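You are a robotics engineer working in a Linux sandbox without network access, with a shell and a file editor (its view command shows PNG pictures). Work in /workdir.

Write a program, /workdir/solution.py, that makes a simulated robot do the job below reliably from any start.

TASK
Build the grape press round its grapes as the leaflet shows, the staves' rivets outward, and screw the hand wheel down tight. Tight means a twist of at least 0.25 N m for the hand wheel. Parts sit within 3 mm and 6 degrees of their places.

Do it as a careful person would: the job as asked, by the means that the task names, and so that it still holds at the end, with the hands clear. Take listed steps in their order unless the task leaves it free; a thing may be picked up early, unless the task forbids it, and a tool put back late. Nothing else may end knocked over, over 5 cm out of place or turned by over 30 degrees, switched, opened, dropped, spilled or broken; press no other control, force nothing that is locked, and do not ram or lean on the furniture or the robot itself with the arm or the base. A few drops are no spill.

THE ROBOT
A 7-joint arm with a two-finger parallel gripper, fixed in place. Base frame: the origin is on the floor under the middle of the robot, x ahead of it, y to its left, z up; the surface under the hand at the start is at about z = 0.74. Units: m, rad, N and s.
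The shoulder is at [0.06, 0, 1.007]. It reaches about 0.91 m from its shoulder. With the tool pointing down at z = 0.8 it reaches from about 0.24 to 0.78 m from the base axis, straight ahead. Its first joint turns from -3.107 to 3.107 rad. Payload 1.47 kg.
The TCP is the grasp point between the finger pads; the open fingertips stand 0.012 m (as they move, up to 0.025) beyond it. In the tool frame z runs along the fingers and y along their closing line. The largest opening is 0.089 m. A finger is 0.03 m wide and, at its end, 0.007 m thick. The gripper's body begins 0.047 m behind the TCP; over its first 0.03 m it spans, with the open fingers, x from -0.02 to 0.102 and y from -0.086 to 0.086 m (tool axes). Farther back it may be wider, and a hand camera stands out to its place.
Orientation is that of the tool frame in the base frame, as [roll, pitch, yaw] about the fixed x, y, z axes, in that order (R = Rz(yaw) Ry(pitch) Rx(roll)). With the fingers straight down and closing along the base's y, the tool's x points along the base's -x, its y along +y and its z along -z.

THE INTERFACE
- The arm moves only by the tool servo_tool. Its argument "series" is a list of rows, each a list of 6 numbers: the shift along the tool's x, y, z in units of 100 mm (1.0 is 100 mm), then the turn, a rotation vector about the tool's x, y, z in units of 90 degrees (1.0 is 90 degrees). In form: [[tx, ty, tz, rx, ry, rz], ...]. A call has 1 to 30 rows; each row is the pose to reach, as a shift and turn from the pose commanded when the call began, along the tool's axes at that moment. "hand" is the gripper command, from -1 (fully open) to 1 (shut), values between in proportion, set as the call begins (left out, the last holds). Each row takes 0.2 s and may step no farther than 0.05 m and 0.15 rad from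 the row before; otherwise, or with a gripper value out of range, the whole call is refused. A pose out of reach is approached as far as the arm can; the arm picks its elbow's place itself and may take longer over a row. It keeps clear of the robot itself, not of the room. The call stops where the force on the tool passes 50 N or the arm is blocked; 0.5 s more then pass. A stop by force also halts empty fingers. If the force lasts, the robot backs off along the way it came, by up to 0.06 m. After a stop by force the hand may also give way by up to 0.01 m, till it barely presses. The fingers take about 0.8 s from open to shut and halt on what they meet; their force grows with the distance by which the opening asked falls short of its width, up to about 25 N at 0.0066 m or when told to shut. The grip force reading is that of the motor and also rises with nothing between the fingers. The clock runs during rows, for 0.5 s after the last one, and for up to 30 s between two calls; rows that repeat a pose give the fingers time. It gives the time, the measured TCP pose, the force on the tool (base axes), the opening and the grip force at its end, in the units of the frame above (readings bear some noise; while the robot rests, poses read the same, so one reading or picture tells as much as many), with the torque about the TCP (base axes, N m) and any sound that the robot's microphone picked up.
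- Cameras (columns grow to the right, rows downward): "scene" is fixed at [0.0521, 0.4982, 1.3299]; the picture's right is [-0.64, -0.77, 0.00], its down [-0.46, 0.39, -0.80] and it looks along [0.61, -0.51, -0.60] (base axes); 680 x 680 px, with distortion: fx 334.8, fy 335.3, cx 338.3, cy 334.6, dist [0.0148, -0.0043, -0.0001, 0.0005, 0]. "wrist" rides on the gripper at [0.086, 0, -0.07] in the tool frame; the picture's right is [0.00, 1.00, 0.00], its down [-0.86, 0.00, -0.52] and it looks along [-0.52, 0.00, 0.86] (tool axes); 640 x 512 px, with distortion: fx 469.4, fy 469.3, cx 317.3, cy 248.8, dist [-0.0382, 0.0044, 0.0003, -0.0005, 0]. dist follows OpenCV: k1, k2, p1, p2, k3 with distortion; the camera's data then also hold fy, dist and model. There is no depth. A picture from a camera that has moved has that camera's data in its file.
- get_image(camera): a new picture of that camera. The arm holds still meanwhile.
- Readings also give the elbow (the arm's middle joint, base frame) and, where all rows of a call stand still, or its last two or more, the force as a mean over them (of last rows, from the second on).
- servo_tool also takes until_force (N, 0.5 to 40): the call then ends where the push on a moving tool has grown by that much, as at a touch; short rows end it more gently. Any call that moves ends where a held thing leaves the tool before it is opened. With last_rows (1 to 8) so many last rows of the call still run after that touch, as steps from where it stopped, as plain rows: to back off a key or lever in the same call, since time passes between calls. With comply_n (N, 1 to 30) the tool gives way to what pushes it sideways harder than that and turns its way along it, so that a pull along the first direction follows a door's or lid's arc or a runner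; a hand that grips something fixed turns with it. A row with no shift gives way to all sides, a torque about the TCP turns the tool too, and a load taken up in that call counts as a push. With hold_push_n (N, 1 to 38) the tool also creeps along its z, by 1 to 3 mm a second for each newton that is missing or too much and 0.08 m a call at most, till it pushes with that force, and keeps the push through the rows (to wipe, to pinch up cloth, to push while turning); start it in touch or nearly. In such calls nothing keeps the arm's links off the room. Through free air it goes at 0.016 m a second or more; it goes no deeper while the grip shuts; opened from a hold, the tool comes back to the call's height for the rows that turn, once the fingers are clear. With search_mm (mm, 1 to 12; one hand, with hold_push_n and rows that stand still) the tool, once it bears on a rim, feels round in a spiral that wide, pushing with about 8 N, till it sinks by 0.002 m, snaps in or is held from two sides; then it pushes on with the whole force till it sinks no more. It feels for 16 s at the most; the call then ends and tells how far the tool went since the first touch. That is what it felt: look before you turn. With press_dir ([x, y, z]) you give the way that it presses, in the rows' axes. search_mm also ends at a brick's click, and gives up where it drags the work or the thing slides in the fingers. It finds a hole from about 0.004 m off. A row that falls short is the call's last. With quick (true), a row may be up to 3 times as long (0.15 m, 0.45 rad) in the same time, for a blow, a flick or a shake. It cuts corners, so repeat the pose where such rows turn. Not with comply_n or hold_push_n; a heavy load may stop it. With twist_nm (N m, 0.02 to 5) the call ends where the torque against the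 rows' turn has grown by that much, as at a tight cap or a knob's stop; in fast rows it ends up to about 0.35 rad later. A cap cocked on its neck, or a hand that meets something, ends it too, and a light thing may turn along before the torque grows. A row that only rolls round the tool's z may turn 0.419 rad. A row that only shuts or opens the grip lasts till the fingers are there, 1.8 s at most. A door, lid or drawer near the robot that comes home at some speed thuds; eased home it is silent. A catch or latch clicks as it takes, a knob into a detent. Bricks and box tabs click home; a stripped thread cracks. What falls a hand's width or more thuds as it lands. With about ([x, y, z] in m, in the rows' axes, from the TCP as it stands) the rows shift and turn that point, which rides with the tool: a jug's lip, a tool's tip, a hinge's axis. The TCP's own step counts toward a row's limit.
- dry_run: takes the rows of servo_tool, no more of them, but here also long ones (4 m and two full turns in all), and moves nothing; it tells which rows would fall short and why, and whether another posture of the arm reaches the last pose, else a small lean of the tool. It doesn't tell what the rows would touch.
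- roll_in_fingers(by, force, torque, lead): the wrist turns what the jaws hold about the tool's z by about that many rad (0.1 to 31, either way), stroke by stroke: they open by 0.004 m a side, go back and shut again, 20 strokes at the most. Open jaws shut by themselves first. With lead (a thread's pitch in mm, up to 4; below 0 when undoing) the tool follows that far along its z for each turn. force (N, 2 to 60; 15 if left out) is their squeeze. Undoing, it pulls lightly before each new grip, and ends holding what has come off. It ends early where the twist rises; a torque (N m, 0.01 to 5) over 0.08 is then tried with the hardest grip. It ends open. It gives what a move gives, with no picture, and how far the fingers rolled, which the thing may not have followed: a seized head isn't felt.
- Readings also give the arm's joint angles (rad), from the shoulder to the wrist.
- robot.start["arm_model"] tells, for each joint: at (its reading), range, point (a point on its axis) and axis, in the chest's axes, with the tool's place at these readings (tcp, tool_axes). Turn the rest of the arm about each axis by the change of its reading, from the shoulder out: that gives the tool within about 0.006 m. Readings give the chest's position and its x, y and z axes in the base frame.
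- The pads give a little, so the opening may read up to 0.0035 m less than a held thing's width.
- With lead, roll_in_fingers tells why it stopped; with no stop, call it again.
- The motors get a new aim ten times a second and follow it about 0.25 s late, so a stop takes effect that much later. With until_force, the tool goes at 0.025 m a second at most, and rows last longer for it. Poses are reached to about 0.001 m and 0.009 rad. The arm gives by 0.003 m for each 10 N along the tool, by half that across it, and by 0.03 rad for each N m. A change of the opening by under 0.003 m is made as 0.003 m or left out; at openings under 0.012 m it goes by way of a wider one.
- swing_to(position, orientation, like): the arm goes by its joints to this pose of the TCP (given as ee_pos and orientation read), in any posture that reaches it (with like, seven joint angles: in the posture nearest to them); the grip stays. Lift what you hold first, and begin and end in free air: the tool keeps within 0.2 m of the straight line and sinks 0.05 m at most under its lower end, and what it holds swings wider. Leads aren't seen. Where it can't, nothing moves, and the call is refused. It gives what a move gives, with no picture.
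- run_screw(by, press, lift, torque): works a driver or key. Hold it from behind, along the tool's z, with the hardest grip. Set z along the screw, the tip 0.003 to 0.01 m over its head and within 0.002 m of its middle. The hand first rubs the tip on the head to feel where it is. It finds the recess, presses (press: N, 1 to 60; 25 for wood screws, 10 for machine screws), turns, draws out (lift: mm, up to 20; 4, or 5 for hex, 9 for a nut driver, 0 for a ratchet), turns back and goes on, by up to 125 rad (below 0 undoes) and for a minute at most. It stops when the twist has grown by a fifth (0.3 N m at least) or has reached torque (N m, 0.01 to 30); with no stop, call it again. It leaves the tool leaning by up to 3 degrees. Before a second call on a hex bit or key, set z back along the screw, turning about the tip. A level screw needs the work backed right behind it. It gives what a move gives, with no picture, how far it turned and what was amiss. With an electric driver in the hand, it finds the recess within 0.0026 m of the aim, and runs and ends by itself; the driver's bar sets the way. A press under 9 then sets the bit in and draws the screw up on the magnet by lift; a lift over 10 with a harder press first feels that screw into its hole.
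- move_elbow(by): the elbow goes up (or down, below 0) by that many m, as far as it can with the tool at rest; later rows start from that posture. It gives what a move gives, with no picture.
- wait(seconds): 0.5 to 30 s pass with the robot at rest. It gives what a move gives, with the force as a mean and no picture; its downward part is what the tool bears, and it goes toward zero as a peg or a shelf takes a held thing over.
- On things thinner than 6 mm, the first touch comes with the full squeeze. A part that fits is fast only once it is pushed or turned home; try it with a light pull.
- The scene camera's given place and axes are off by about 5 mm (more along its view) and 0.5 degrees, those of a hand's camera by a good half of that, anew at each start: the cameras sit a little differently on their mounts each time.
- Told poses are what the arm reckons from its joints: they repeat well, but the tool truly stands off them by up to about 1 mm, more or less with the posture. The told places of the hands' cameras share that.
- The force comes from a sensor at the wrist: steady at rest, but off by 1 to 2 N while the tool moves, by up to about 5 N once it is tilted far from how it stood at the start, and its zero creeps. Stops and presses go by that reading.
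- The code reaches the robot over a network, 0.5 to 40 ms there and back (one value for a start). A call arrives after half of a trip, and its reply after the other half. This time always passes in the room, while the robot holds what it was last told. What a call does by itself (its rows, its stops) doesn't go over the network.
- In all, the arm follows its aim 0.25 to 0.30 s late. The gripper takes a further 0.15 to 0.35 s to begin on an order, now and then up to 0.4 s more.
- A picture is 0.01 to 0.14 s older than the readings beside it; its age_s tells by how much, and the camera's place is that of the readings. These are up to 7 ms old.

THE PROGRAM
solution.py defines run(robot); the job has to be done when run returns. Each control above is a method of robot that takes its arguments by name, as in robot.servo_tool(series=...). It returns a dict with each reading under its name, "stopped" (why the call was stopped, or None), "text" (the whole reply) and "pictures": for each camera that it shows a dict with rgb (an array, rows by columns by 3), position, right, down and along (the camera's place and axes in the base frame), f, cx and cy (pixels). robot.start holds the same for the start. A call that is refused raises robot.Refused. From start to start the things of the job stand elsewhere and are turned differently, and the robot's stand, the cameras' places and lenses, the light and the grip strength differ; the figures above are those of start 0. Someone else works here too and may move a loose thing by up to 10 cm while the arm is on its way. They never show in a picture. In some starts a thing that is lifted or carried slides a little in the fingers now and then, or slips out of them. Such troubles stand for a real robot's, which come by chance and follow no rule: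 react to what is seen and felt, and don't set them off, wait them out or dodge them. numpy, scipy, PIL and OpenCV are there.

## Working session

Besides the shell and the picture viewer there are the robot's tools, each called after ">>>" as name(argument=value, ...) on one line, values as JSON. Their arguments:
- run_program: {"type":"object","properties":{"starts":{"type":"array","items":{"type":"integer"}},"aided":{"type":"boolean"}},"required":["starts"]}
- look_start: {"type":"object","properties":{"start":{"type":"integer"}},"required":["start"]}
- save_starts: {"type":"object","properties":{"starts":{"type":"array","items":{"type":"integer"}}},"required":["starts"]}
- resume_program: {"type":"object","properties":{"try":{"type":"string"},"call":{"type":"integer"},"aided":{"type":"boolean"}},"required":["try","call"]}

Start 0 reads:
time: 0.0
ee_pos: [0.3798, 0.0957, 1.1285]
orientation: [-3.142, 0.0, 3.142]
force: [0.0, 0.0, 0.0]
ft_torque: [0.0, 0.0, 0.0]
grip_width: 0.0887
grasp_force: 0.1
joint angles: [1.426, -0.719, -0.703, 1.99, -0.447, 1.724, -2.358]
elbow: [0.0702, -0.166, 1.254]
chest position: [-0.0, -0.0001, 1.0069]
chest axes: [[1.0, 0.0004, 0.0], [-0.0004, 1.0, 0.0], [0.0, 0.0, 1.0]]
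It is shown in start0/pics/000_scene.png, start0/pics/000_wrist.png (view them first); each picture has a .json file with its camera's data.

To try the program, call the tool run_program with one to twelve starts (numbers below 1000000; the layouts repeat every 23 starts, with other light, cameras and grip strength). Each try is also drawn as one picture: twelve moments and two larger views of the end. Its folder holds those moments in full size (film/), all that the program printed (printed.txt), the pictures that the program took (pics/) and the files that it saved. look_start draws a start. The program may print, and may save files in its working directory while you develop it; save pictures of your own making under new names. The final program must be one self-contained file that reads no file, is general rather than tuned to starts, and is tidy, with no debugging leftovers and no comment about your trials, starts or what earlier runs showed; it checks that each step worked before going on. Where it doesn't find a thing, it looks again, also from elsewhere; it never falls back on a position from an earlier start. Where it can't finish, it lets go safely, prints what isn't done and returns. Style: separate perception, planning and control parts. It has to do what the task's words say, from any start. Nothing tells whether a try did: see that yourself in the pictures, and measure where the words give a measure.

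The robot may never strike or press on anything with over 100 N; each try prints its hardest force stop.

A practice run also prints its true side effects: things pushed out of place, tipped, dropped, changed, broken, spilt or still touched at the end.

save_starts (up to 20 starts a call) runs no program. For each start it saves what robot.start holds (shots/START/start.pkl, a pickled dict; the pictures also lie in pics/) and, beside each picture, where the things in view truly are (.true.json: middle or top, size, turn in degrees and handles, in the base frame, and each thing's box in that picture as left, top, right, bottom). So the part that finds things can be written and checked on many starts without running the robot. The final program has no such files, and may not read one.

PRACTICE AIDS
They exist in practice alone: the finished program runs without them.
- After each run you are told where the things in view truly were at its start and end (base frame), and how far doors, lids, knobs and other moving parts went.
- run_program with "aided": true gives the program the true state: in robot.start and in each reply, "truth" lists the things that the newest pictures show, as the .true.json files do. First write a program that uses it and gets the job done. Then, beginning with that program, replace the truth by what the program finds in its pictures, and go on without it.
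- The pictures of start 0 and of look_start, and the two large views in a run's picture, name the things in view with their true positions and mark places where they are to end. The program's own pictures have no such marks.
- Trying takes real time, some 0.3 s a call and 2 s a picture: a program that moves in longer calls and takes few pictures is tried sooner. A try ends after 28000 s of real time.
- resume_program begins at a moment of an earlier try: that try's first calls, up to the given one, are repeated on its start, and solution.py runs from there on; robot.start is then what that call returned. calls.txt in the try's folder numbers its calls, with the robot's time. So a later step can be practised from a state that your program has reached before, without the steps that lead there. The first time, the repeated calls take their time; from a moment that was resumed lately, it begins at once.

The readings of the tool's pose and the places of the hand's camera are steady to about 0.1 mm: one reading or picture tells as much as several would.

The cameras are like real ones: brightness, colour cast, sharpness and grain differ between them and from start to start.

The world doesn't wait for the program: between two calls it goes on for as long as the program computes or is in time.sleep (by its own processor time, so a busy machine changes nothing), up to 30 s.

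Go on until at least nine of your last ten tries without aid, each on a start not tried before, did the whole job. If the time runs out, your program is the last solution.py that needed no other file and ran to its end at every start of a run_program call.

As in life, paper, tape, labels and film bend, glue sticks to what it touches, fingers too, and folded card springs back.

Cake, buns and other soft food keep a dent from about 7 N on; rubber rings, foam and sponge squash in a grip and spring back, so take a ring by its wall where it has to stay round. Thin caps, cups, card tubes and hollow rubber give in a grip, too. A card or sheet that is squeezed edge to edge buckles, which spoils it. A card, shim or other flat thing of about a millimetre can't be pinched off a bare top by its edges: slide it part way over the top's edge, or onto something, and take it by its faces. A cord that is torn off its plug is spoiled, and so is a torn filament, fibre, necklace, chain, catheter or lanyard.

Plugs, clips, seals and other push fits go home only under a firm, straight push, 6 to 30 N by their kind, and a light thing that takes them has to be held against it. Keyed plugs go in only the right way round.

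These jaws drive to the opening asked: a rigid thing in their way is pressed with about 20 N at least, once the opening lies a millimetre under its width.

```bash
cd /workdir; ls -laR . | head -50; cat start0/pics/*.json; nproc; free -g; python3 -c "import cv2, numpy, scipy; print(cv2.__version__, numpy.__version__, scipy.__version__)"
```

```text
.:
total 16
drwxr-xr-x  4 agent agent 4096 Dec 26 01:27 .
drwxr-xr-x 22 root  root  4096 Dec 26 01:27 ..
drwxr-xr-x  2 agent agent 4096 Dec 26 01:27 pics
drwxr-xr-x  3 agent agent 4096 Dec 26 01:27 start0

./pics:
total 8
drwxr-xr-x 2 agent agent 4096 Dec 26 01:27 .
drwxr-xr-x 4 agent agent 4096 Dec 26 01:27 ..

./start0:
total 12
drwxr-xr-x 3 agent agent 4096 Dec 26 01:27 .
drwxr-xr-x 4 agent agent 4096 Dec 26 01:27 ..
drwxr-xr-x 2 agent agent 4096 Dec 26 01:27 pics

./start0/pics:
total 1196
drwxr-xr-x 2 agent agent   4096 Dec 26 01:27 .
drwxr-xr-x 3 agent agent   4096 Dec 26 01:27 ..
-rw-r--r-- 1 agent agent    277 Jan  1  1970 000_scene.json
-rw-r--r-- 1 agent agent 677149 Jan  1  1970 000_scene.png
-rw-r--r-- 1 agent agent    271 Jan  1  1970 000_wrist.json
-rw-r--r-- 1 agent agent 524378 Jan  1  1970 000_wrist.png
{"position": [0.0521, 0.4982, 1.3299], "right": [-0.6439, -0.7651, 0.0], "down": [-0.4622, 0.389, -0.7969], "along": [0.6097, -0.5131, -0.6041], "f": 334.8, "cx": 338.3, "cy": 334.6, "fy": 335.3, "dist": [0.0148, -0.0043, -0.0001, 0.0005, 0], "model": "radial", "age_s": 0.024}{"position": [0.2937, 0.0952, 1.1991], "right": [-0.0024, 1.0, -0.0005], "down": [0.856, 0.0024, 0.517], "along": [0.517, 0.0008, -0.856], "f": 469.4, "cx": 317.3, "cy": 248.8, "fy": 469.3, "dist": [-0.0382, 0.0044, 0.0003, -0.0005, 0], "model": "radial", "age_s": 0.023}2
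               total        used        free      shared  buff/cache   available
Mem:               3           0           3           0           0           3
Swap:              0           0           0
4.12.0 2.3.5 1.16.1
```

View /workdir/start0/pics/000_scene.png

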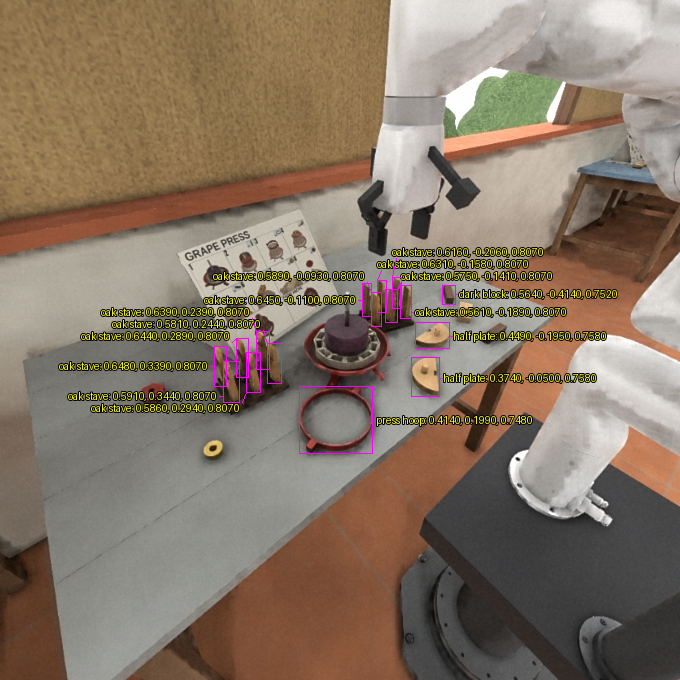

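View /workdir/start0/pics/000_wrist.png

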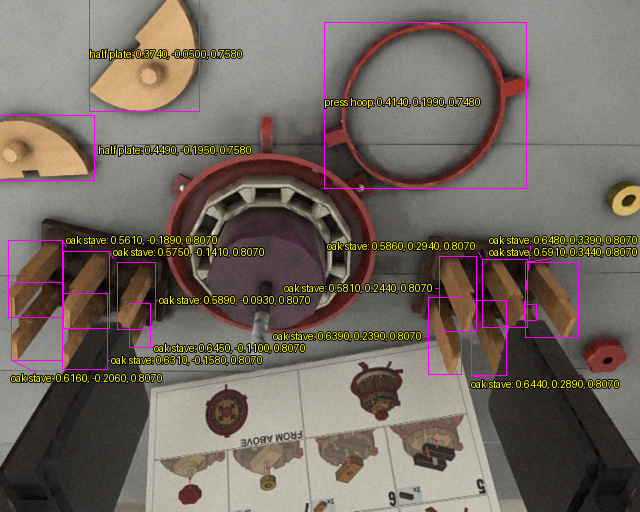

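>>> save_starts(starts=[0,1,2,3,4,5,6,7,8,9,10,11])

```text
shots/0: start.pkl, pics/000_scene.true.json, pics/000_wrist.true.json
shots/1: start.pkl, pics/000_scene.true.json, pics/000_wrist.true.json
shots/2: start.pkl, pics/000_scene.true.json, pics/000_wrist.true.json
shots/3: start.pkl, pics/000_scene.true.json, pics/000_wrist.true.json
shots/4: start.pkl, pics/000_scene.true.json, pics/000_wrist.true.json
shots/5: start.pkl, pics/000_scene.true.json, pics/000_wrist.true.json
shots/6: start.pkl, pics/000_scene.true.json, pics/000_wrist.true.json
shots/7: start.pkl, pics/000_scene.true.json, pics/000_wrist.true.json
shots/8: start.pkl, pics/000_scene.true.json, pics/000_wrist.true.json
shots/9: start.pkl, pics/000_scene.true.json, pics/000_wrist.true.json
shots/10: start.pkl, pics/000_scene.true.json, pics/000_wrist.true.json
shots/11: start.pkl, pics/000_scene.true.json, pics/000_wrist.true.json
```

>>> save_starts(starts=[12,13,14,15,16,17,18,19,20,21,22])

```text
shots/12: start.pkl, pics/000_scene.true.json, pics/000_wrist.true.json
shots/13: start.pkl, pics/000_scene.true.json, pics/000_wrist.true.json
shots/14: start.pkl, pics/000_scene.true.json, pics/000_wrist.true.json
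shots/15: start.pkl, pics/000_scene.true.json, pics/000_wrist.true.json
shots/16: start.pkl, pics/000_scene.true.json, pics/000_wrist.true.json
shots/17: start.pkl, pics/000_scene.true.json, pics/000_wrist.true.json
shots/18: start.pkl, pics/000_scene.true.json, pics/000_wrist.true.json
shots/19: start.pkl, pics/000_scene.true.json, pics/000_wrist.true.json
shots/20: start.pkl, pics/000_scene.true.json, pics/000_wrist.true.json
shots/21: start.pkl, pics/000_scene.true.json, pics/000_wrist.true.json
shots/22: start.pkl, pics/000_scene.true.json, pics/000_wrist.true.json
```

```bash
cd /workdir; ls -R shots/0; cat shots/0/pics/000_scene.true.json; echo; cat shots/0/pics/000_wrist.true.json; python3 -c "
import pickle
s=pickle.load(open('shots/0/start.pkl','rb'))
for k,v in s.items():
    if k=='pictures':
        for c,p in v.items(): print(c,{a:(b if a!='rgb' else b.shape) for a,b in p.items()})
    else: print(k,v)
"
```

```text
shots/0:
pics
start.pkl

shots/0/pics:
000_scene.json
000_scene.png
000_scene.true.json
000_wrist.json
000_wrist.png
000_wrist.true.json
{"time_s": 0.0, "things": [{"name": "oak stave", "centre": [0.591, 0.344, 0.807], "size": [0.014, 0.026, 0.11], "yaw": 85.0, "tilt": 0, "foot_top_z": [0.752, 0.862], "box": [223, 361, 239, 402]}, {"name": "oak stave", "centre": [0.586, 0.294, 0.807], "size": [0.014, 0.026, 0.11], "yaw": 85.0, "tilt": 0, "foot_top_z": [0.752, 0.862], "box": [246, 352, 260, 392]}, {"name": "oak stave", "centre": [0.581, 0.244, 0.807], "size": [0.014, 0.026, 0.11], "yaw": 85.0, "tilt": 0, "foot_top_z": [0.752, 0.862], "box": [267, 343, 281, 383]}, {"name": "oak stave", "centre": [0.648, 0.339, 0.807], "size": [0.014, 0.026, 0.11], "yaw": 85.0, "tilt": 0, "foot_top_z": [0.752, 0.862], "box": [214, 346, 226, 386]}, {"name": "oak stave",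 "centre": [0.644, 0.289, 0.807], "size": [0.014, 0.026, 0.11], "yaw": 85.0, "tilt": 0, "foot_top_z": [0.752, 0.862], "box": [236, 338, 248, 377]}, {"name": "oak stave", "centre": [0.639, 0.239, 0.807], "size": [0.014, 0.026, 0.11], "yaw": 85.0, "tilt": 0, "foot_top_z": [0.752, 0.862], "box": [256, 331, 269, 369]}, {"name": "oak stave", "centre": [0.589, -0.093, 0.807], "size": [0.014, 0.026, 0.11], "yaw": -107.0, "tilt": 0, "foot_top_z": [0.752, 0.862], "box": [371, 292, 381, 326]}, {"name": "oak stave", "centre": [0.575, -0.141, 0.807], "size": [0.014, 0.026, 0.11], "yaw": -107.0, "tilt": 0, "foot_top_z": [0.752, 0.862], "box": [385, 289, 397, 322]}, {"name": "oak stave", "centre": [0.561, -0.189, 0.807], "size": [0.014, 0.026, 0.11], "yaw": -107.0, "tilt": 0, "foot_top_z": [0.752, 0.862], "box": [400, 285, 411, 318]}, {"name": "oak stave", "centre": [0.645, -0.11, 0.807], "size": [0.014, 0.026, 0.11], "yaw": -107.0, "tilt": 0, "foot_top_z": [0.752, 0.862], "box": [362, 283, 371, 316]}, {"name": "oak stave", "centre": [0.631, -0.158, 0.807], "size": [0.014, 0.026, 0.11], "yaw": -107.0, "tilt": 0, "foot_top_z": [0.752, 0.862], "box": [377, 280, 386, 312]}, {"name": "oak stave", "centre": [0.616, -0.206, 0.807], "size": [0.014, 0.026, 0.11], "yaw": -107.0, "tilt": 0, "foot_top_z": [0.752, 0.862], "box": [392, 277, 401, 308]}, {"name": "press hoop", "centre": [0.414, 0.199, 0.748], "size": [0.192, 0.155, 0.016], "yaw": 106.0, "tilt": 0, "foot_top_z": [0.74, 0.756], "box": [299, 386, 372, 453]}, {"name": "half plate", "centre": [0.374, -0.05, 0.758], "size": [0.058, 0.119, 0.037], "yaw": 41.0, "tilt": 0, "foot_top_z": [0.74, 0.777], "box": [411, 357, 439, 396]}, {"name": "dark block", "centre": [0.564, -0.414, 0.752], "size": [0.088, 0.024, 0.024], "yaw": 132.0, "tilt": 0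, "foot_top_z": [0.74, 0.764], "box": [442, 285, 455, 304]}, {"name": "half plate", "centre": [0.449, -0.195, 0.758], "size": [0.058, 0.119, 0.037], "yaw": -177.0, "tilt": 0, "foot_top_z": [0.74, 0.777], "box": [415, 322, 449, 348]}]}
{"time_s": 0.0, "things": [{"name": "oak stave", "centre": [0.591, 0.344, 0.807], "size": [0.014, 0.026, 0.11], "yaw": 85.0, "tilt": 0, "foot_top_z": [0.752, 0.862], "box": [525, 262, 578, 337]}, {"name": "oak stave", "centre": [0.586, 0.294, 0.807], "size": [0.014, 0.026, 0.11], "yaw": 85.0, "tilt": 0, "foot_top_z": [0.752, 0.862], "box": [482, 259, 527, 327]}, {"name": "oak stave", "centre": [0.581, 0.244, 0.807], "size": [0.014, 0.026, 0.11], "yaw": 85.0, "tilt": 0, "foot_top_z": [0.752, 0.862], "box": [439, 256, 476, 331]}, {"name": "oak stave", "centre": [0.648, 0.339, 0.807], "size": [0.014, 0.026, 0.11], "yaw": 85.0, "tilt": 0, "foot_top_z": [0.752, 0.862], "box": [524, 304, 536, 320]}, {"name": "oak stave", "centre": [0.644, 0.289, 0.807], "size": [0.014, 0.026, 0.11], "yaw": 85.0, "tilt": 0, "foot_top_z": [0.752, 0.862], "box": [471, 300, 506, 375]}, {"name": "oak stave", "centre": [0.639, 0.239, 0.807], "size": [0.014, 0.026, 0.11], "yaw": 85.0, "tilt": 0, "foot_top_z": [0.752, 0.862], "box": [428, 297, 461, 374]}, {"name": "oak stave", "centre": [0.589, -0.093, 0.807], "size": [0.014, 0.026, 0.11], "yaw": -107.0, "tilt": 0, "foot_top_z": [0.752, 0.862], "box": [117, 262, 155, 329]}, {"name": "oak stave", "centre": [0.575, -0.141, 0.807], "size": [0.014, 0.026, 0.11], "yaw": -107.0, "tilt": 0, "foot_top_z": [0.752, 0.862], "box": [63, 251, 109, 328]}, {"name": "oak stave", "centre": [0.561, -0.189, 0.807], "size": [0.014, 0.026, 0.11], "yaw": -107.0, "tilt": 0, "foot_top_z": [0.752, 0.862], "box": [8, 240, 62, 317]}, {"name": "oak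 stave", "centre": [0.645, -0.11, 0.807], "size": [0.014, 0.026, 0.11], "yaw": -107.0, "tilt": 0, "foot_top_z": [0.752, 0.862], "box": [129, 303, 150, 347]}, {"name": "oak stave", "centre": [0.631, -0.158, 0.807], "size": [0.014, 0.026, 0.11], "yaw": -107.0, "tilt": 0, "foot_top_z": [0.752, 0.862], "box": [62, 293, 107, 369]}, {"name": "oak stave", "centre": [0.616, -0.206, 0.807], "size": [0.014, 0.026, 0.11], "yaw": -107.0, "tilt": 0, "foot_top_z": [0.752, 0.862], "box": [11, 282, 62, 360]}, {"name": "press hoop", "centre": [0.414, 0.199, 0.748], "size": [0.192, 0.155, 0.016], "yaw": 106.0, "tilt": 0, "foot_top_z": [0.74, 0.756], "box": [324, 22, 526, 188]}, {"name": "half plate", "centre": [0.374, -0.05, 0.758], "size": [0.058, 0.119, 0.037], "yaw": 41.0, "tilt": 0, "foot_top_z": [0.74, 0.777], "box": [89, -6, 199, 111]}, {"name": "dark block", "centre": [0.564, -0.414, 0.752], "size": [0.088, 0.024, 0.024], "yaw": 132.0, "tilt": 0, "foot_top_z": [0.74, 0.764]}, {"name": "half plate", "centre": [0.449, -0.195, 0.758], "size": [0.058, 0.119, 0.037], "yaw": -177.0, "tilt": 0, "foot_top_z": [0.74, 0.777], "box": [-17, 115, 94, 180]}]}stopped None
text time: 0.0
ee_pos: [0.3798, 0.0957, 1.1285]
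orientation: [-3.142, 0.0, 3.142]
force: [0.0, 0.0, 0.0]
ft_torque: [0.0, 0.0, 0.0]
grip_width: 0.0887
grasp_force: 0.1
joint angles: [1.426, -0.719, -0.703, 1.99, -0.447, 1.724, -2.358]
elbow: [0.0702, -0.166, 1.254]
chest position: [-0.0, -0.0001, 1.0069]
chest axes: [[1.0, 0.0004, 0.0], [-0.0004, 1.0, 0.0], [0.0, 0.0, 1.0]]
time 0.0
ee_pos [0.3798, 0.0957, 1.1285]
orientation [-3.142, 0.0, 3.142]
force [0.0, 0.0, 0.0]
ft_torque [0.0, 0.0, 0.0]
grip_width 0.0887
grasp_force 0.1
joint angles [1.426, -0.719, -0.703, 1.99, -0.447, 1.724, -2.358]
elbow [0.0702, -0.166, 1.254]
chest position [-0.0, -0.0001, 1.0069]
chest axes [[1.0, 0.0004, 0.0], [-0.0004, 1.0, 0.0], [0.0, 0.0, 1.0]]
scene {'position': array([0.0521, 0.4982, 1.3299]), 'right': array([-0.6439, -0.7651,  0.    ]), 'down': array([-0.4622,  0.389 , -0.7969]), 'along': array([ 0.6097, -0.5131, -0.6041]), 'f': 334.8, 'cx': 338.3, 'cy': 334.6, 'fy': 335.3, 'dist': array([ 0.0148, -0.0043, -0.0001,  0.0005,  0.    ]), 'model': 'radial', 'age_s': 0.024, 'rgb': (680, 680, 3)}
wrist {'position': array([0.2937, 0.0952, 1.1991]), 'right': array([-2.4e-03,  1.0e+00, -5.0e-04]), 'down': array([0.856 , 0.0024, 0.517 ]), 'along': array([ 5.17e-01,  8.00e-04, -8.56e-01]), 'f': 469.4, 'cx': 317.3, 'cy': 248.8, 'fy': 469.3, 'dist': array([-0.0382,  0.0044,  0.0003, -0.0005,  0.    ]), 'model': 'radial', 'age_s': 0.023, 'rgb': (512, 640, 3)}
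arm_model {'at': [1.42611, -0.7189, -0.70407, 1.9888, -0.44628, 1.72439, -2.35759], 'range': [[-3.05433, 3.05433], [-2.02458, 2.05949], [-3.05433, 3.05433], [-0.05236, 3.15905], [-3.05433, 3.05433], [-1.65806, 3.10669], [-3.05433, 3.05433]], 'point': [[0.06, 0.0, 0.0], [0.06, 0.0, 0.0], [0.0322, -0.191, 0.2205], [0.0701, -0.1661, 0.2468], [0.3258, 0.0417, 0.3684], [0.3258, 0.0417, 0.3684], [0.3796, 0.0954, 0.2714]], 'axis': [[0.0, 0.0, 1.0], [-0.9895, 0.1443, 0.0], [-0.095, -0.6517, 0.7525], [-0.6839, 0.592, 0.4264], [0.6996, 0.6979, 0.1533], [-0.7062, 0.708, -0.0002], [0.0004, 0.0001, -1.0]], 'slides': [False, False, False, False, False, False, False], 'tcp': [0.3797, 0.0954, 0.1216], 'tool_axes': [[-1.0, 0.0, -0.0004], [0.0, 1.0, 0.0001], [0.0004, 0.0001, -1.0]]}
```

```bash
cd /workdir; mkdir -p v; cat > mont.py <<'E'
import pickle,cv2,numpy as np,sys
def load(i): return pickle.load(open(f'shots/{i}/start.pkl','rb'))
for name,rng in (('a',range(0,6)),('b',range(6,12)),('c',range(12,18)),('d',range(18,23))):
    ims=[]
    for i in rng:
        s=load(i)
        im=s['pictures']['wrist']['rgb'][:,:,::-1].copy()
        cv2.putText(im,str(i),(10,30),0,1,(0,255,0),2)
        ims.append(im)
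    while len(ims)<6: ims.append(ims[0]*0)
    cv2.imwrite(f'v/w_{name}.png',np.vstack([np.hstack(ims[:3]),np.hstack(ims[3:])]))
    ims=[]
    for i in rng:
        s=load(i)
        im=s['pictures']['scene']['rgb'][:,:,::-1].copy()
        cv2.putText(im,str(i),(10,30),0,1,(0,255,0),2)
        ims.append(im)
    while len(ims)<6: ims.append(ims[0]*0)
    cv2.imwrite(f'v/s_{name}.png',np.vstack([np.hstack(ims[:3]),np.hstack(ims[3:])]))
for i in range(23):
    s=load(i); print(i,s['ee_pos'],s['orientation'],s['joint angles'],s['pictures']['scene']['position'],s['chest position'])
E
python3 mont.py
```

```text
0 [0.3798, 0.0957, 1.1285] [-3.142, 0.0, 3.142] [1.426, -0.719, -0.703, 1.99, -0.447, 1.724, -2.358] [0.0521 0.4982 1.3299] [-0.0, -0.0001, 1.0069]
1 [0.3671, 0.3877, 1.0887] [3.141, 0.0, 3.141] [0.888, 0.059, 0.012, 1.623, -0.002, 1.461, -2.241] [ 0.4012 -0.4982  1.4892] [0.0001, -0.0002, 1.0068]
2 [0.4732, 0.2473, 1.1343] [3.142, -0.002, -3.141] [0.38, 0.044, 0.164, 1.51, -0.007, 1.59, -2.597] [0.0523 0.4981 1.3302] [-0.0001, -0.0001, 1.0071]
3 [0.4584, -0.1114, 1.0933] [3.141, 0.0, 3.141] [-0.813, -0.246, 0.466, 1.906, 0.11, 1.457, 2.77] [0.4006 0.498  1.4892] [0.0, 0.0, 1.007]
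4 [0.1759, 0.3555, 1.0765] [3.142, 0.0, -3.14] [1.25, -0.354, 0.003, 2.08, 0.002, 1.415, -1.888] [0.399  0.4992 1.3288] [0.0, -0.0001, 1.007]
5 [0.4347, -0.1322, 1.1168] [3.14, 0.002, -3.141] [-0.632, -0.271, 0.243, 1.881, 0.066, 1.522, 2.74] [0.052  0.4982 1.4898] [-0.0002, -0.0, 1.0069]
6 [0.3903, 0.0245, 1.0716] [3.141, -0.002, -3.141] [1.286, -0.85, -0.778, 2.168, -0.557, 1.644, -2.477] [0.2211 0.6483 1.4892] [0.0001, -0.0, 1.0069]
7 [0.3815, -0.0869, 1.1189] [3.141, -0.002, -3.14] [-0.632, -0.492, 0.264, 2.049, 0.124, 1.573, 2.742] [0.0524 0.4984 1.33  ] [-0.0002, 0.0, 1.0069]
8 [0.4077, -0.1009, 1.1008] [-3.141, -0.002, -3.14] [-1.648, -0.799, 0.864, 1.993, 0.581, 1.712, 2.269] [0.2216 0.6482 1.4895] [-0.0, -0.0001, 1.0071]
9 [0.3648, 0.0537, 1.1295] [-3.141, -0.002, 3.141] [1.393, -0.848, -0.677, 2.032, -0.504, 1.805, -2.365] [0.052  0.4986 1.4895] [-0.0002, -0.0001, 1.0069]
10 [0.4242, 0.0637, 1.1304] [-3.14, 0.001, 3.141] [1.468, -0.667, -0.845, 1.883, -0.489, 1.719, -2.477] [0.0514 0.6481 1.4894] [-0.0001, -0.0001, 1.0069]
11 [0.3632, 0.2867, 1.1459] [-3.141, 0.0, -3.142] [0.775, -0.173, -0.016, 1.712, -0.003, 1.6, -2.382] [0.4001 0.6473 1.3298] [0.0001, -0.0, 1.0071]
12 [0.3792, -0.3743, 1.0729] [-3.14, 0.002, -3.141] [-0.838, 0.044, -0.028, 1.688, 0.002, 1.408, 2.276] [0.4015 0.648  1.4896] [-0.0001, -0.0001, 1.007]
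13 [0.394, 0.3602, 1.0979] [-3.142, 0.0, -3.14] [0.824, 0.051, 0.0, 1.606, 0.0, 1.484, -2.32] [0.052  0.4984 1.3296] [-0.0003, 0.0, 1.0071]
14 [0.4344, 0.0091, 1.1152] [-3.14, 0.004, 3.14] [1.44, -0.766, -0.894, 1.915, -0.583, 1.735, -2.539] [0.0513 0.6476 1.4899] [0.0, -0.0, 1.0071]
15 [0.3348, -0.3195, 1.1548] [3.14, 0.0, -3.14] [-0.3, -0.173, -0.49, 1.662, -0.08, 1.632, 2.351] [ 0.0517 -0.4988  1.4892] [-0.0001, -0.0, 1.0069]
16 [0.3635, -0.0391, 1.1682] [3.141, -0.002, 3.14] [-1.587, -0.923, 0.684, 1.876, 0.583, 1.993, 2.279] [ 0.0522 -0.4988  1.4897] [-0.0001, 0.0, 1.0068]
17 [0.4235, -0.1114, 1.1127] [-3.142, 0.0, -3.14] [-0.656, -0.337, 0.288, 1.946, 0.094, 1.518, 2.752] [0.2213 0.4983 1.4892] [-0.0, -0.0001, 1.0072]
18 [0.3875, -0.1973, 1.1658] [3.142, 0.0, -3.141] [-0.628, -0.271, 0.07, 1.747, 0.019, 1.665, 2.581] [ 0.0515 -0.648   1.4896] [-0.0, 0.0001, 1.007]
19 [0.364, -0.1354, 1.1734] [3.14, 0.0, -3.142] [-1.662, -0.7, 0.716, 1.82, 0.456, 1.859, 2.204] [0.052  0.6481 1.4898] [0.0, -0.0, 1.0069]
20 [0.4074, -0.1257, 1.1117] [-3.139, 0.004, -3.14] [-0.614, -0.368, 0.209, 1.984, 0.075, 1.513, 2.717] [ 0.0518 -0.498   1.3298] [0.0001, 0.0001, 1.0069]
21 [0.3036, 0.3029, 1.1586] [3.141, 0.0, 3.142] [0.874, -0.257, 0.016, 1.758, 0.003, 1.641, -2.251] [ 0.0519 -0.4982  1.4897] [0.0, 0.0, 1.0069]
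22 [0.2909, -0.2886, 1.1221] [3.14, 0.0, -3.14] [-0.899, -0.347, 0.002, 1.943, 0.002, 1.546, 2.243] [ 0.221  -0.6482  1.4892] [-0.0001, -0.0, 1.007]
```

View /workdir/v/w_a.png

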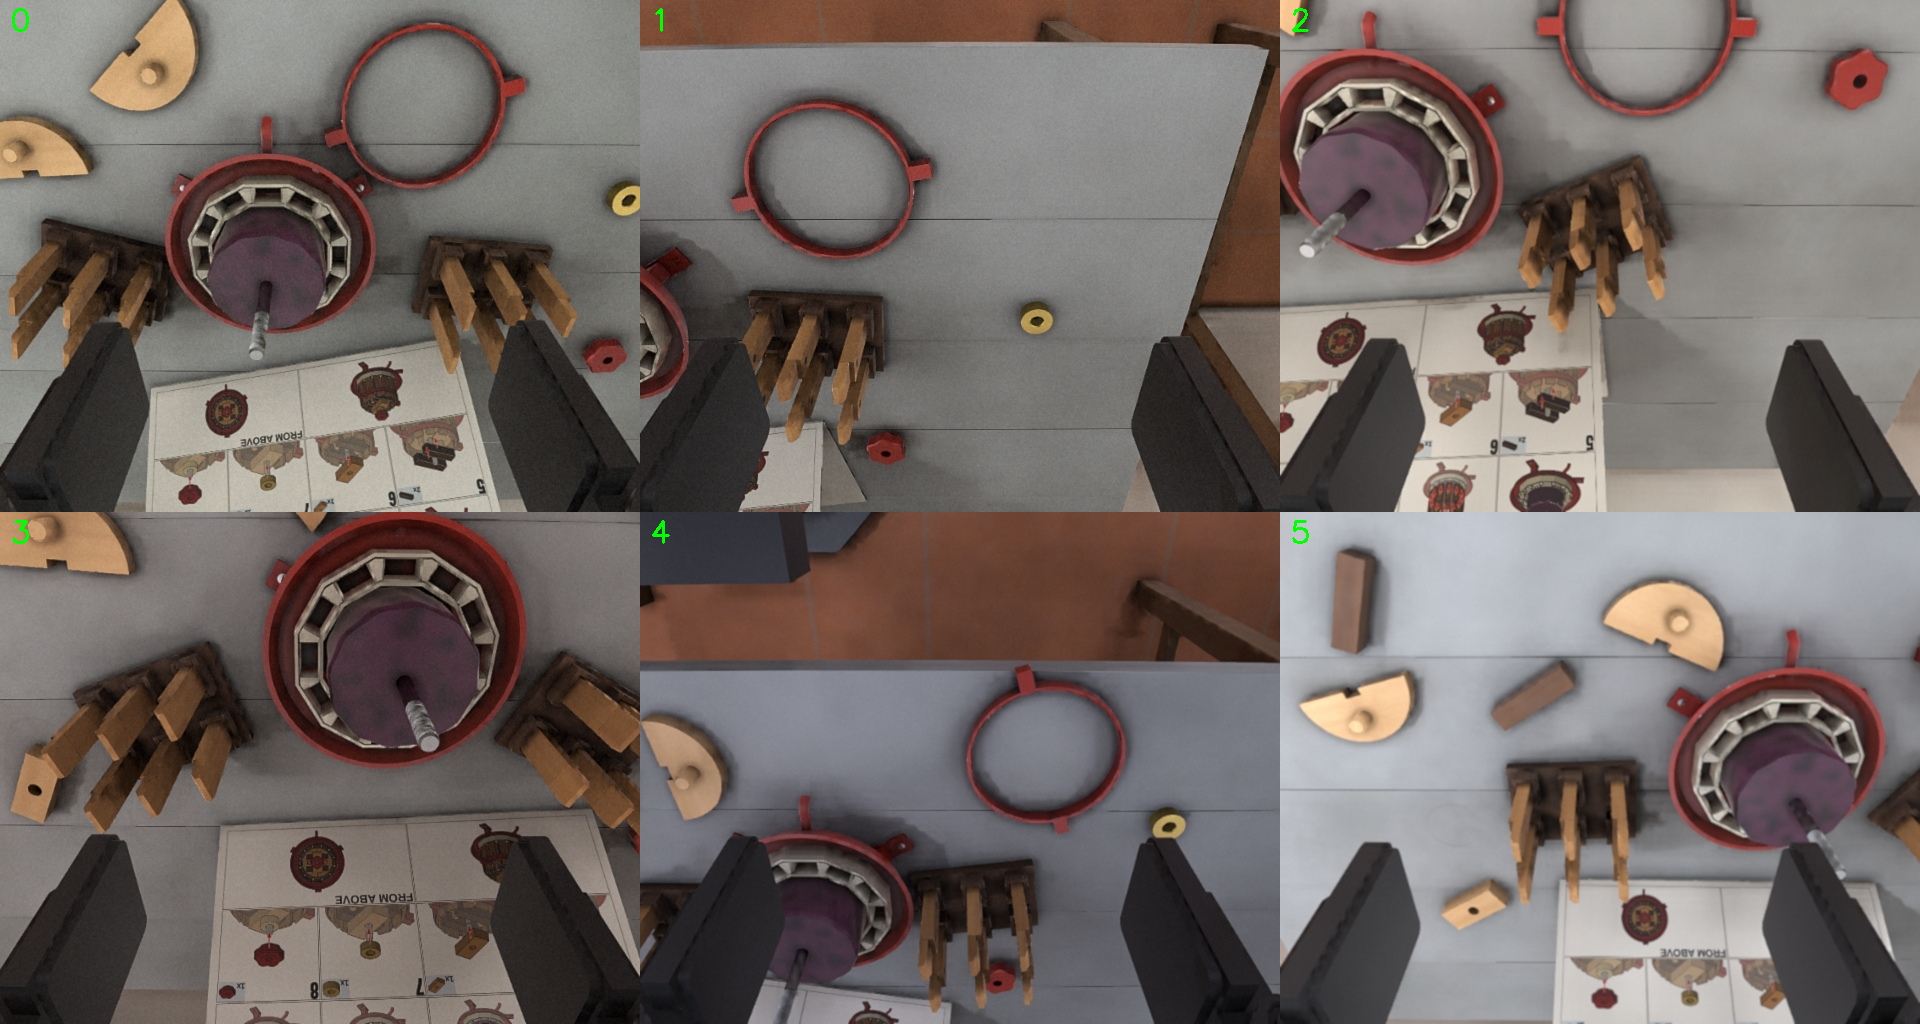

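View /workdir/v/s_a.png

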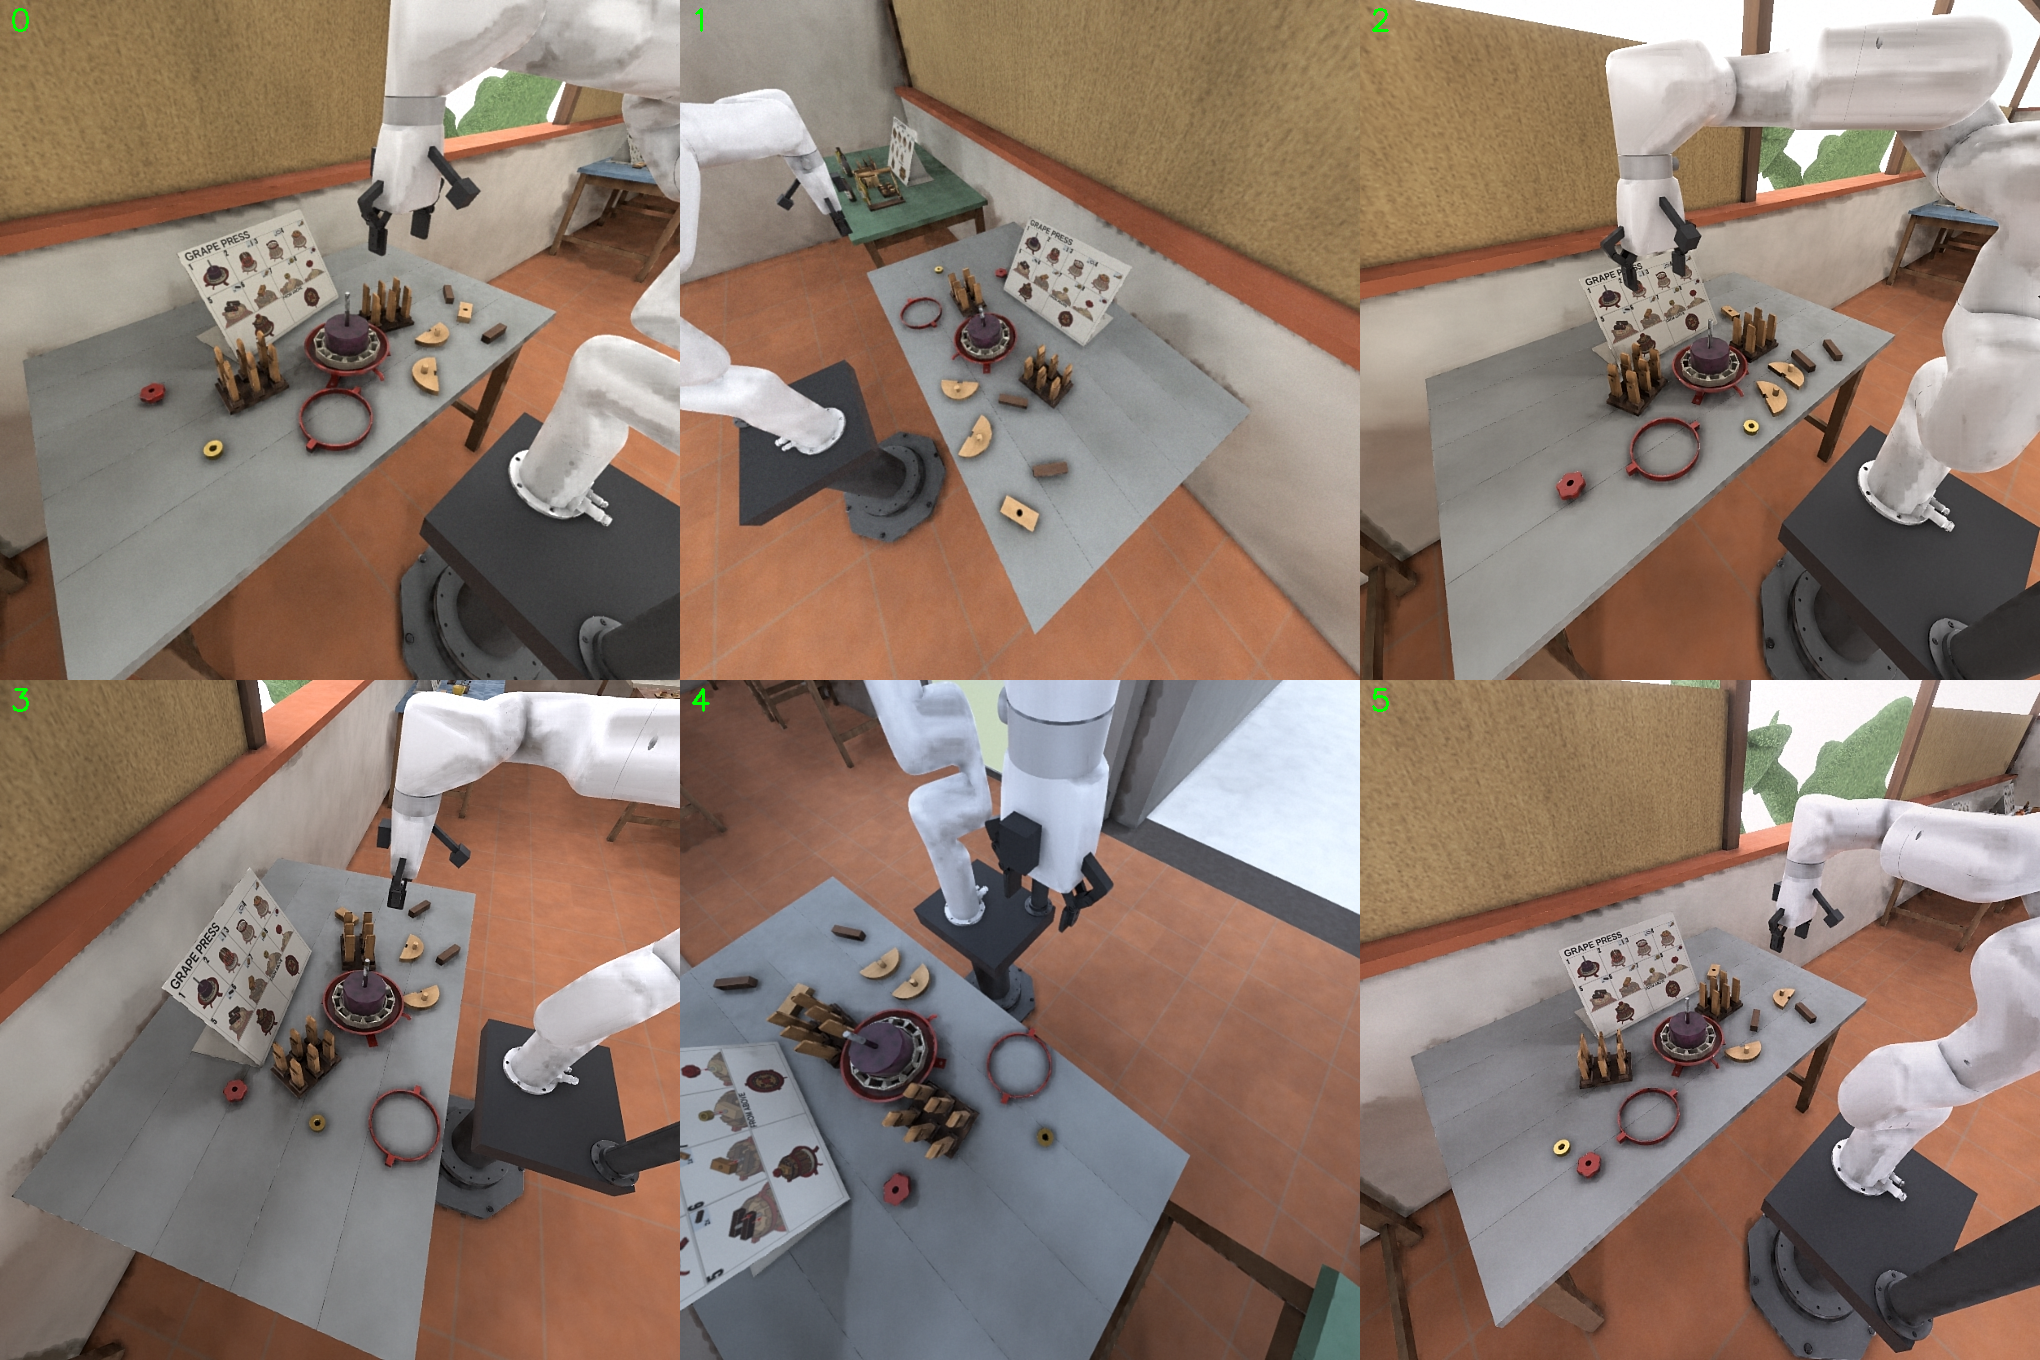

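```bash
cd /workdir; cat > mont2.py <<'E'
import pickle,cv2,numpy as np,sys,json
def load(i): return pickle.load(open(f'shots/{i}/start.pkl','rb'))
def proj(p,P):
    d=P-p['position']; x=d@p['right'];y=d@p['down'];z=d@p['along']
    x=x/z;y=y/z;r2=x*x+y*y;k=p['dist']
    s=1+k[0]*r2+k[1]*r2*r2
    return np.stack([p['f']*x*s+p['cx'],p['fy']*y*s+p['cy']],-1)
ims=[]
for i in range(23):
    s=load(i);p=s['pictures']['scene']
    X,Y=np.meshgrid(np.arange(0.95,0.05,-0.003),np.arange(0.7,-0.7,-0.003),indexing='ij')
    uv=proj(p,np.stack([X,Y,X*0+0.75],-1)).astype(np.float32)
    im=cv2.remap(p['rgb'][:,:,::-1],uv[...,0],uv[...,1],cv2.INTER_LINEAR)
    cv2.putText(im,str(i),(10,30),0,1,(0,255,0),2)
    ims.append(im)
ims.append(ims[0]*0)
cv2.imwrite('v/top.png',np.vstack([np.hstack(ims[k:k+4]) for k in range(0,24,4)]))
for i in range(23):
    t=json.load(open(f'shots/{i}/pics/000_scene.true.json'))['things']
    print(i,[(x['name'],x['centre'][:2],x['yaw']) for x in t if x['name']!='oak stave'], sum(x['name']=='oak stave' for x in t))
E
python3 mont2.py
```

```text
0 [('press hoop', [0.414, 0.199], 106.0), ('half plate', [0.374, -0.05], 41.0), ('dark block', [0.564, -0.414], 132.0), ('half plate', [0.449, -0.195], -177.0)] 12
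1 [('press hoop', [0.46, 0.271], -80.0), ('half plate', [0.437, -0.11], -129.0), ('dark block', [0.56, -0.235], 134.0), ('half plate', [0.422, -0.274], -60.0)] 12
2 [('press hoop', [0.43, 0.291], -90.0), ('half plate', [0.37, -0.023], -118.0), ('dark block', [0.408, -0.21], -19.0), ('half plate', [0.402, -0.134], -96.0)] 12
3 [('press hoop', [0.328, 0.227], -99.0), ('half plate', [0.345, -0.133], 130.0), ('dark block', [0.301, -0.332], -122.0), ('half plate', [0.407, -0.325], 175.0)] 12
4 [('press hoop', [0.326, 0.443], -163.0), ('half plate', [0.341, 0.088], 94.0), ('dark block', [0.351, -0.195], -64.0), ('half plate', [0.359, -0.024], 84.0)] 12
5 [('press hoop', [0.486, 0.283], -85.0), ('half plate', [0.459, -0.059], 157.0), ('dark block', [0.536, -0.194], -56.0), ('half plate', [0.557, -0.368], 15.0)] 12
6 [('press hoop', [0.354, 0.383], 16.0), ('half plate', [0.316, -0.018], -115.0), ('dark block', [0.582, -0.022], 84.0), ('half plate', [0.392, -0.374], 119.0)] 12
7 [('press hoop', [0.439, 0.24], -163.0), ('half plate', [0.44, -0.148], -93.0), ('dark block', [0.526, -0.295], 65.0), ('half plate', [0.398, -0.269], 112.0)] 12
8 [('press hoop', [0.408, 0.261], 127.0), ('half plate', [0.497, -0.088], 76.0), ('dark block', [0.395, -0.087], -96.0), ('half plate', [0.476, -0.216], -22.0)] 12
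9 [('press hoop', [0.486, 0.262], 92.0), ('half plate', [0.403, -0.188], 170.0), ('dark block', [0.503, -0.256], -62.0), ('half plate', [0.498, -0.381], -110.0)] 12
10 [('press hoop', [0.415, 0.305], -104.0), ('half plate', [0.411, 0.015], 38.0), ('dark block', [0.617, -0.219], -170.0), ('half plate', [0.407, -0.108], 79.0)] 12
11 [('press hoop', [0.493, 0.33], 93.0), ('half plate', [0.443, -0.082], 7.0), ('dark block', [0.619, -0.37], 128.0), ('half plate', [0.806, -0.336], -124.0)] 12
12 [('press hoop', [0.392, 0.161], 79.0), ('half plate', [0.397, -0.111], -104.0), ('dark block', [0.563, -0.418], -85.0), ('half plate', [0.435, -0.275], -141.0)] 12
13 [('press hoop', [0.419, 0.312], -170.0), ('half plate', [0.41, -0.007], 148.0), ('dark block', [0.67, -0.336], 43.0), ('half plate', [0.464, -0.201], 85.0)] 12
14 [('press hoop', [0.371, 0.288], 58.0), ('half plate', [0.396, 0.005], 119.0), ('dark block', [0.462, -0.386], -5.0), ('half plate', [0.384, -0.167], 80.0)] 12
15 [('press hoop', [0.345, 0.288], 144.0), ('half plate', [0.318, -0.041], -27.0), ('dark block', [0.485, -0.346], 0.0), ('half plate', [0.321, -0.228], -87.0)] 12
16 [('press hoop', [0.443, 0.149], 96.0), ('half plate', [0.438, -0.147], 133.0), ('dark block', [0.758, -0.224], -100.0), ('half plate', [0.465, -0.339], 68.0)] 12
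17 [('press hoop', [0.71, 0.443], 110.0), ('half plate', [0.456, 0.143], -20.0), ('dark block', [0.763, -0.251], 35.0), ('half plate', [0.459, -0.282], -70.0)] 12
18 [('press hoop', [0.363, 0.175], -100.0), ('half plate', [0.313, -0.179], -13.0), ('dark block', [0.432, -0.435], -22.0), ('half plate', [0.36, -0.33], -104.0)] 12
19 [('press hoop', [0.426, 0.254], -82.0), ('half plate', [0.382, -0.139], 92.0), ('dark block', [0.391, -0.416], -131.0), ('half plate', [0.465, -0.3], 110.0)] 12
20 [('press hoop', [0.462, 0.286], 100.0), ('half plate', [0.458, -0.054], 155.0), ('dark block', [0.626, -0.332], 128.0), ('half plate', [0.423, -0.477], -19.0)] 12
21 [('press hoop', [0.49, 0.274], 71.0), ('half plate', [0.455, -0.128], 154.0), ('dark block', [0.783, -0.307], 89.0), ('half plate', [0.428, -0.27], 102.0)] 12
22 [('press hoop', [0.416, 0.251], -171.0), ('half plate', [0.363, -0.109], 11.0), ('dark block', [0.569, -0.49], -39.0), ('half plate', [0.508, -0.322], -83.0)] 12
```

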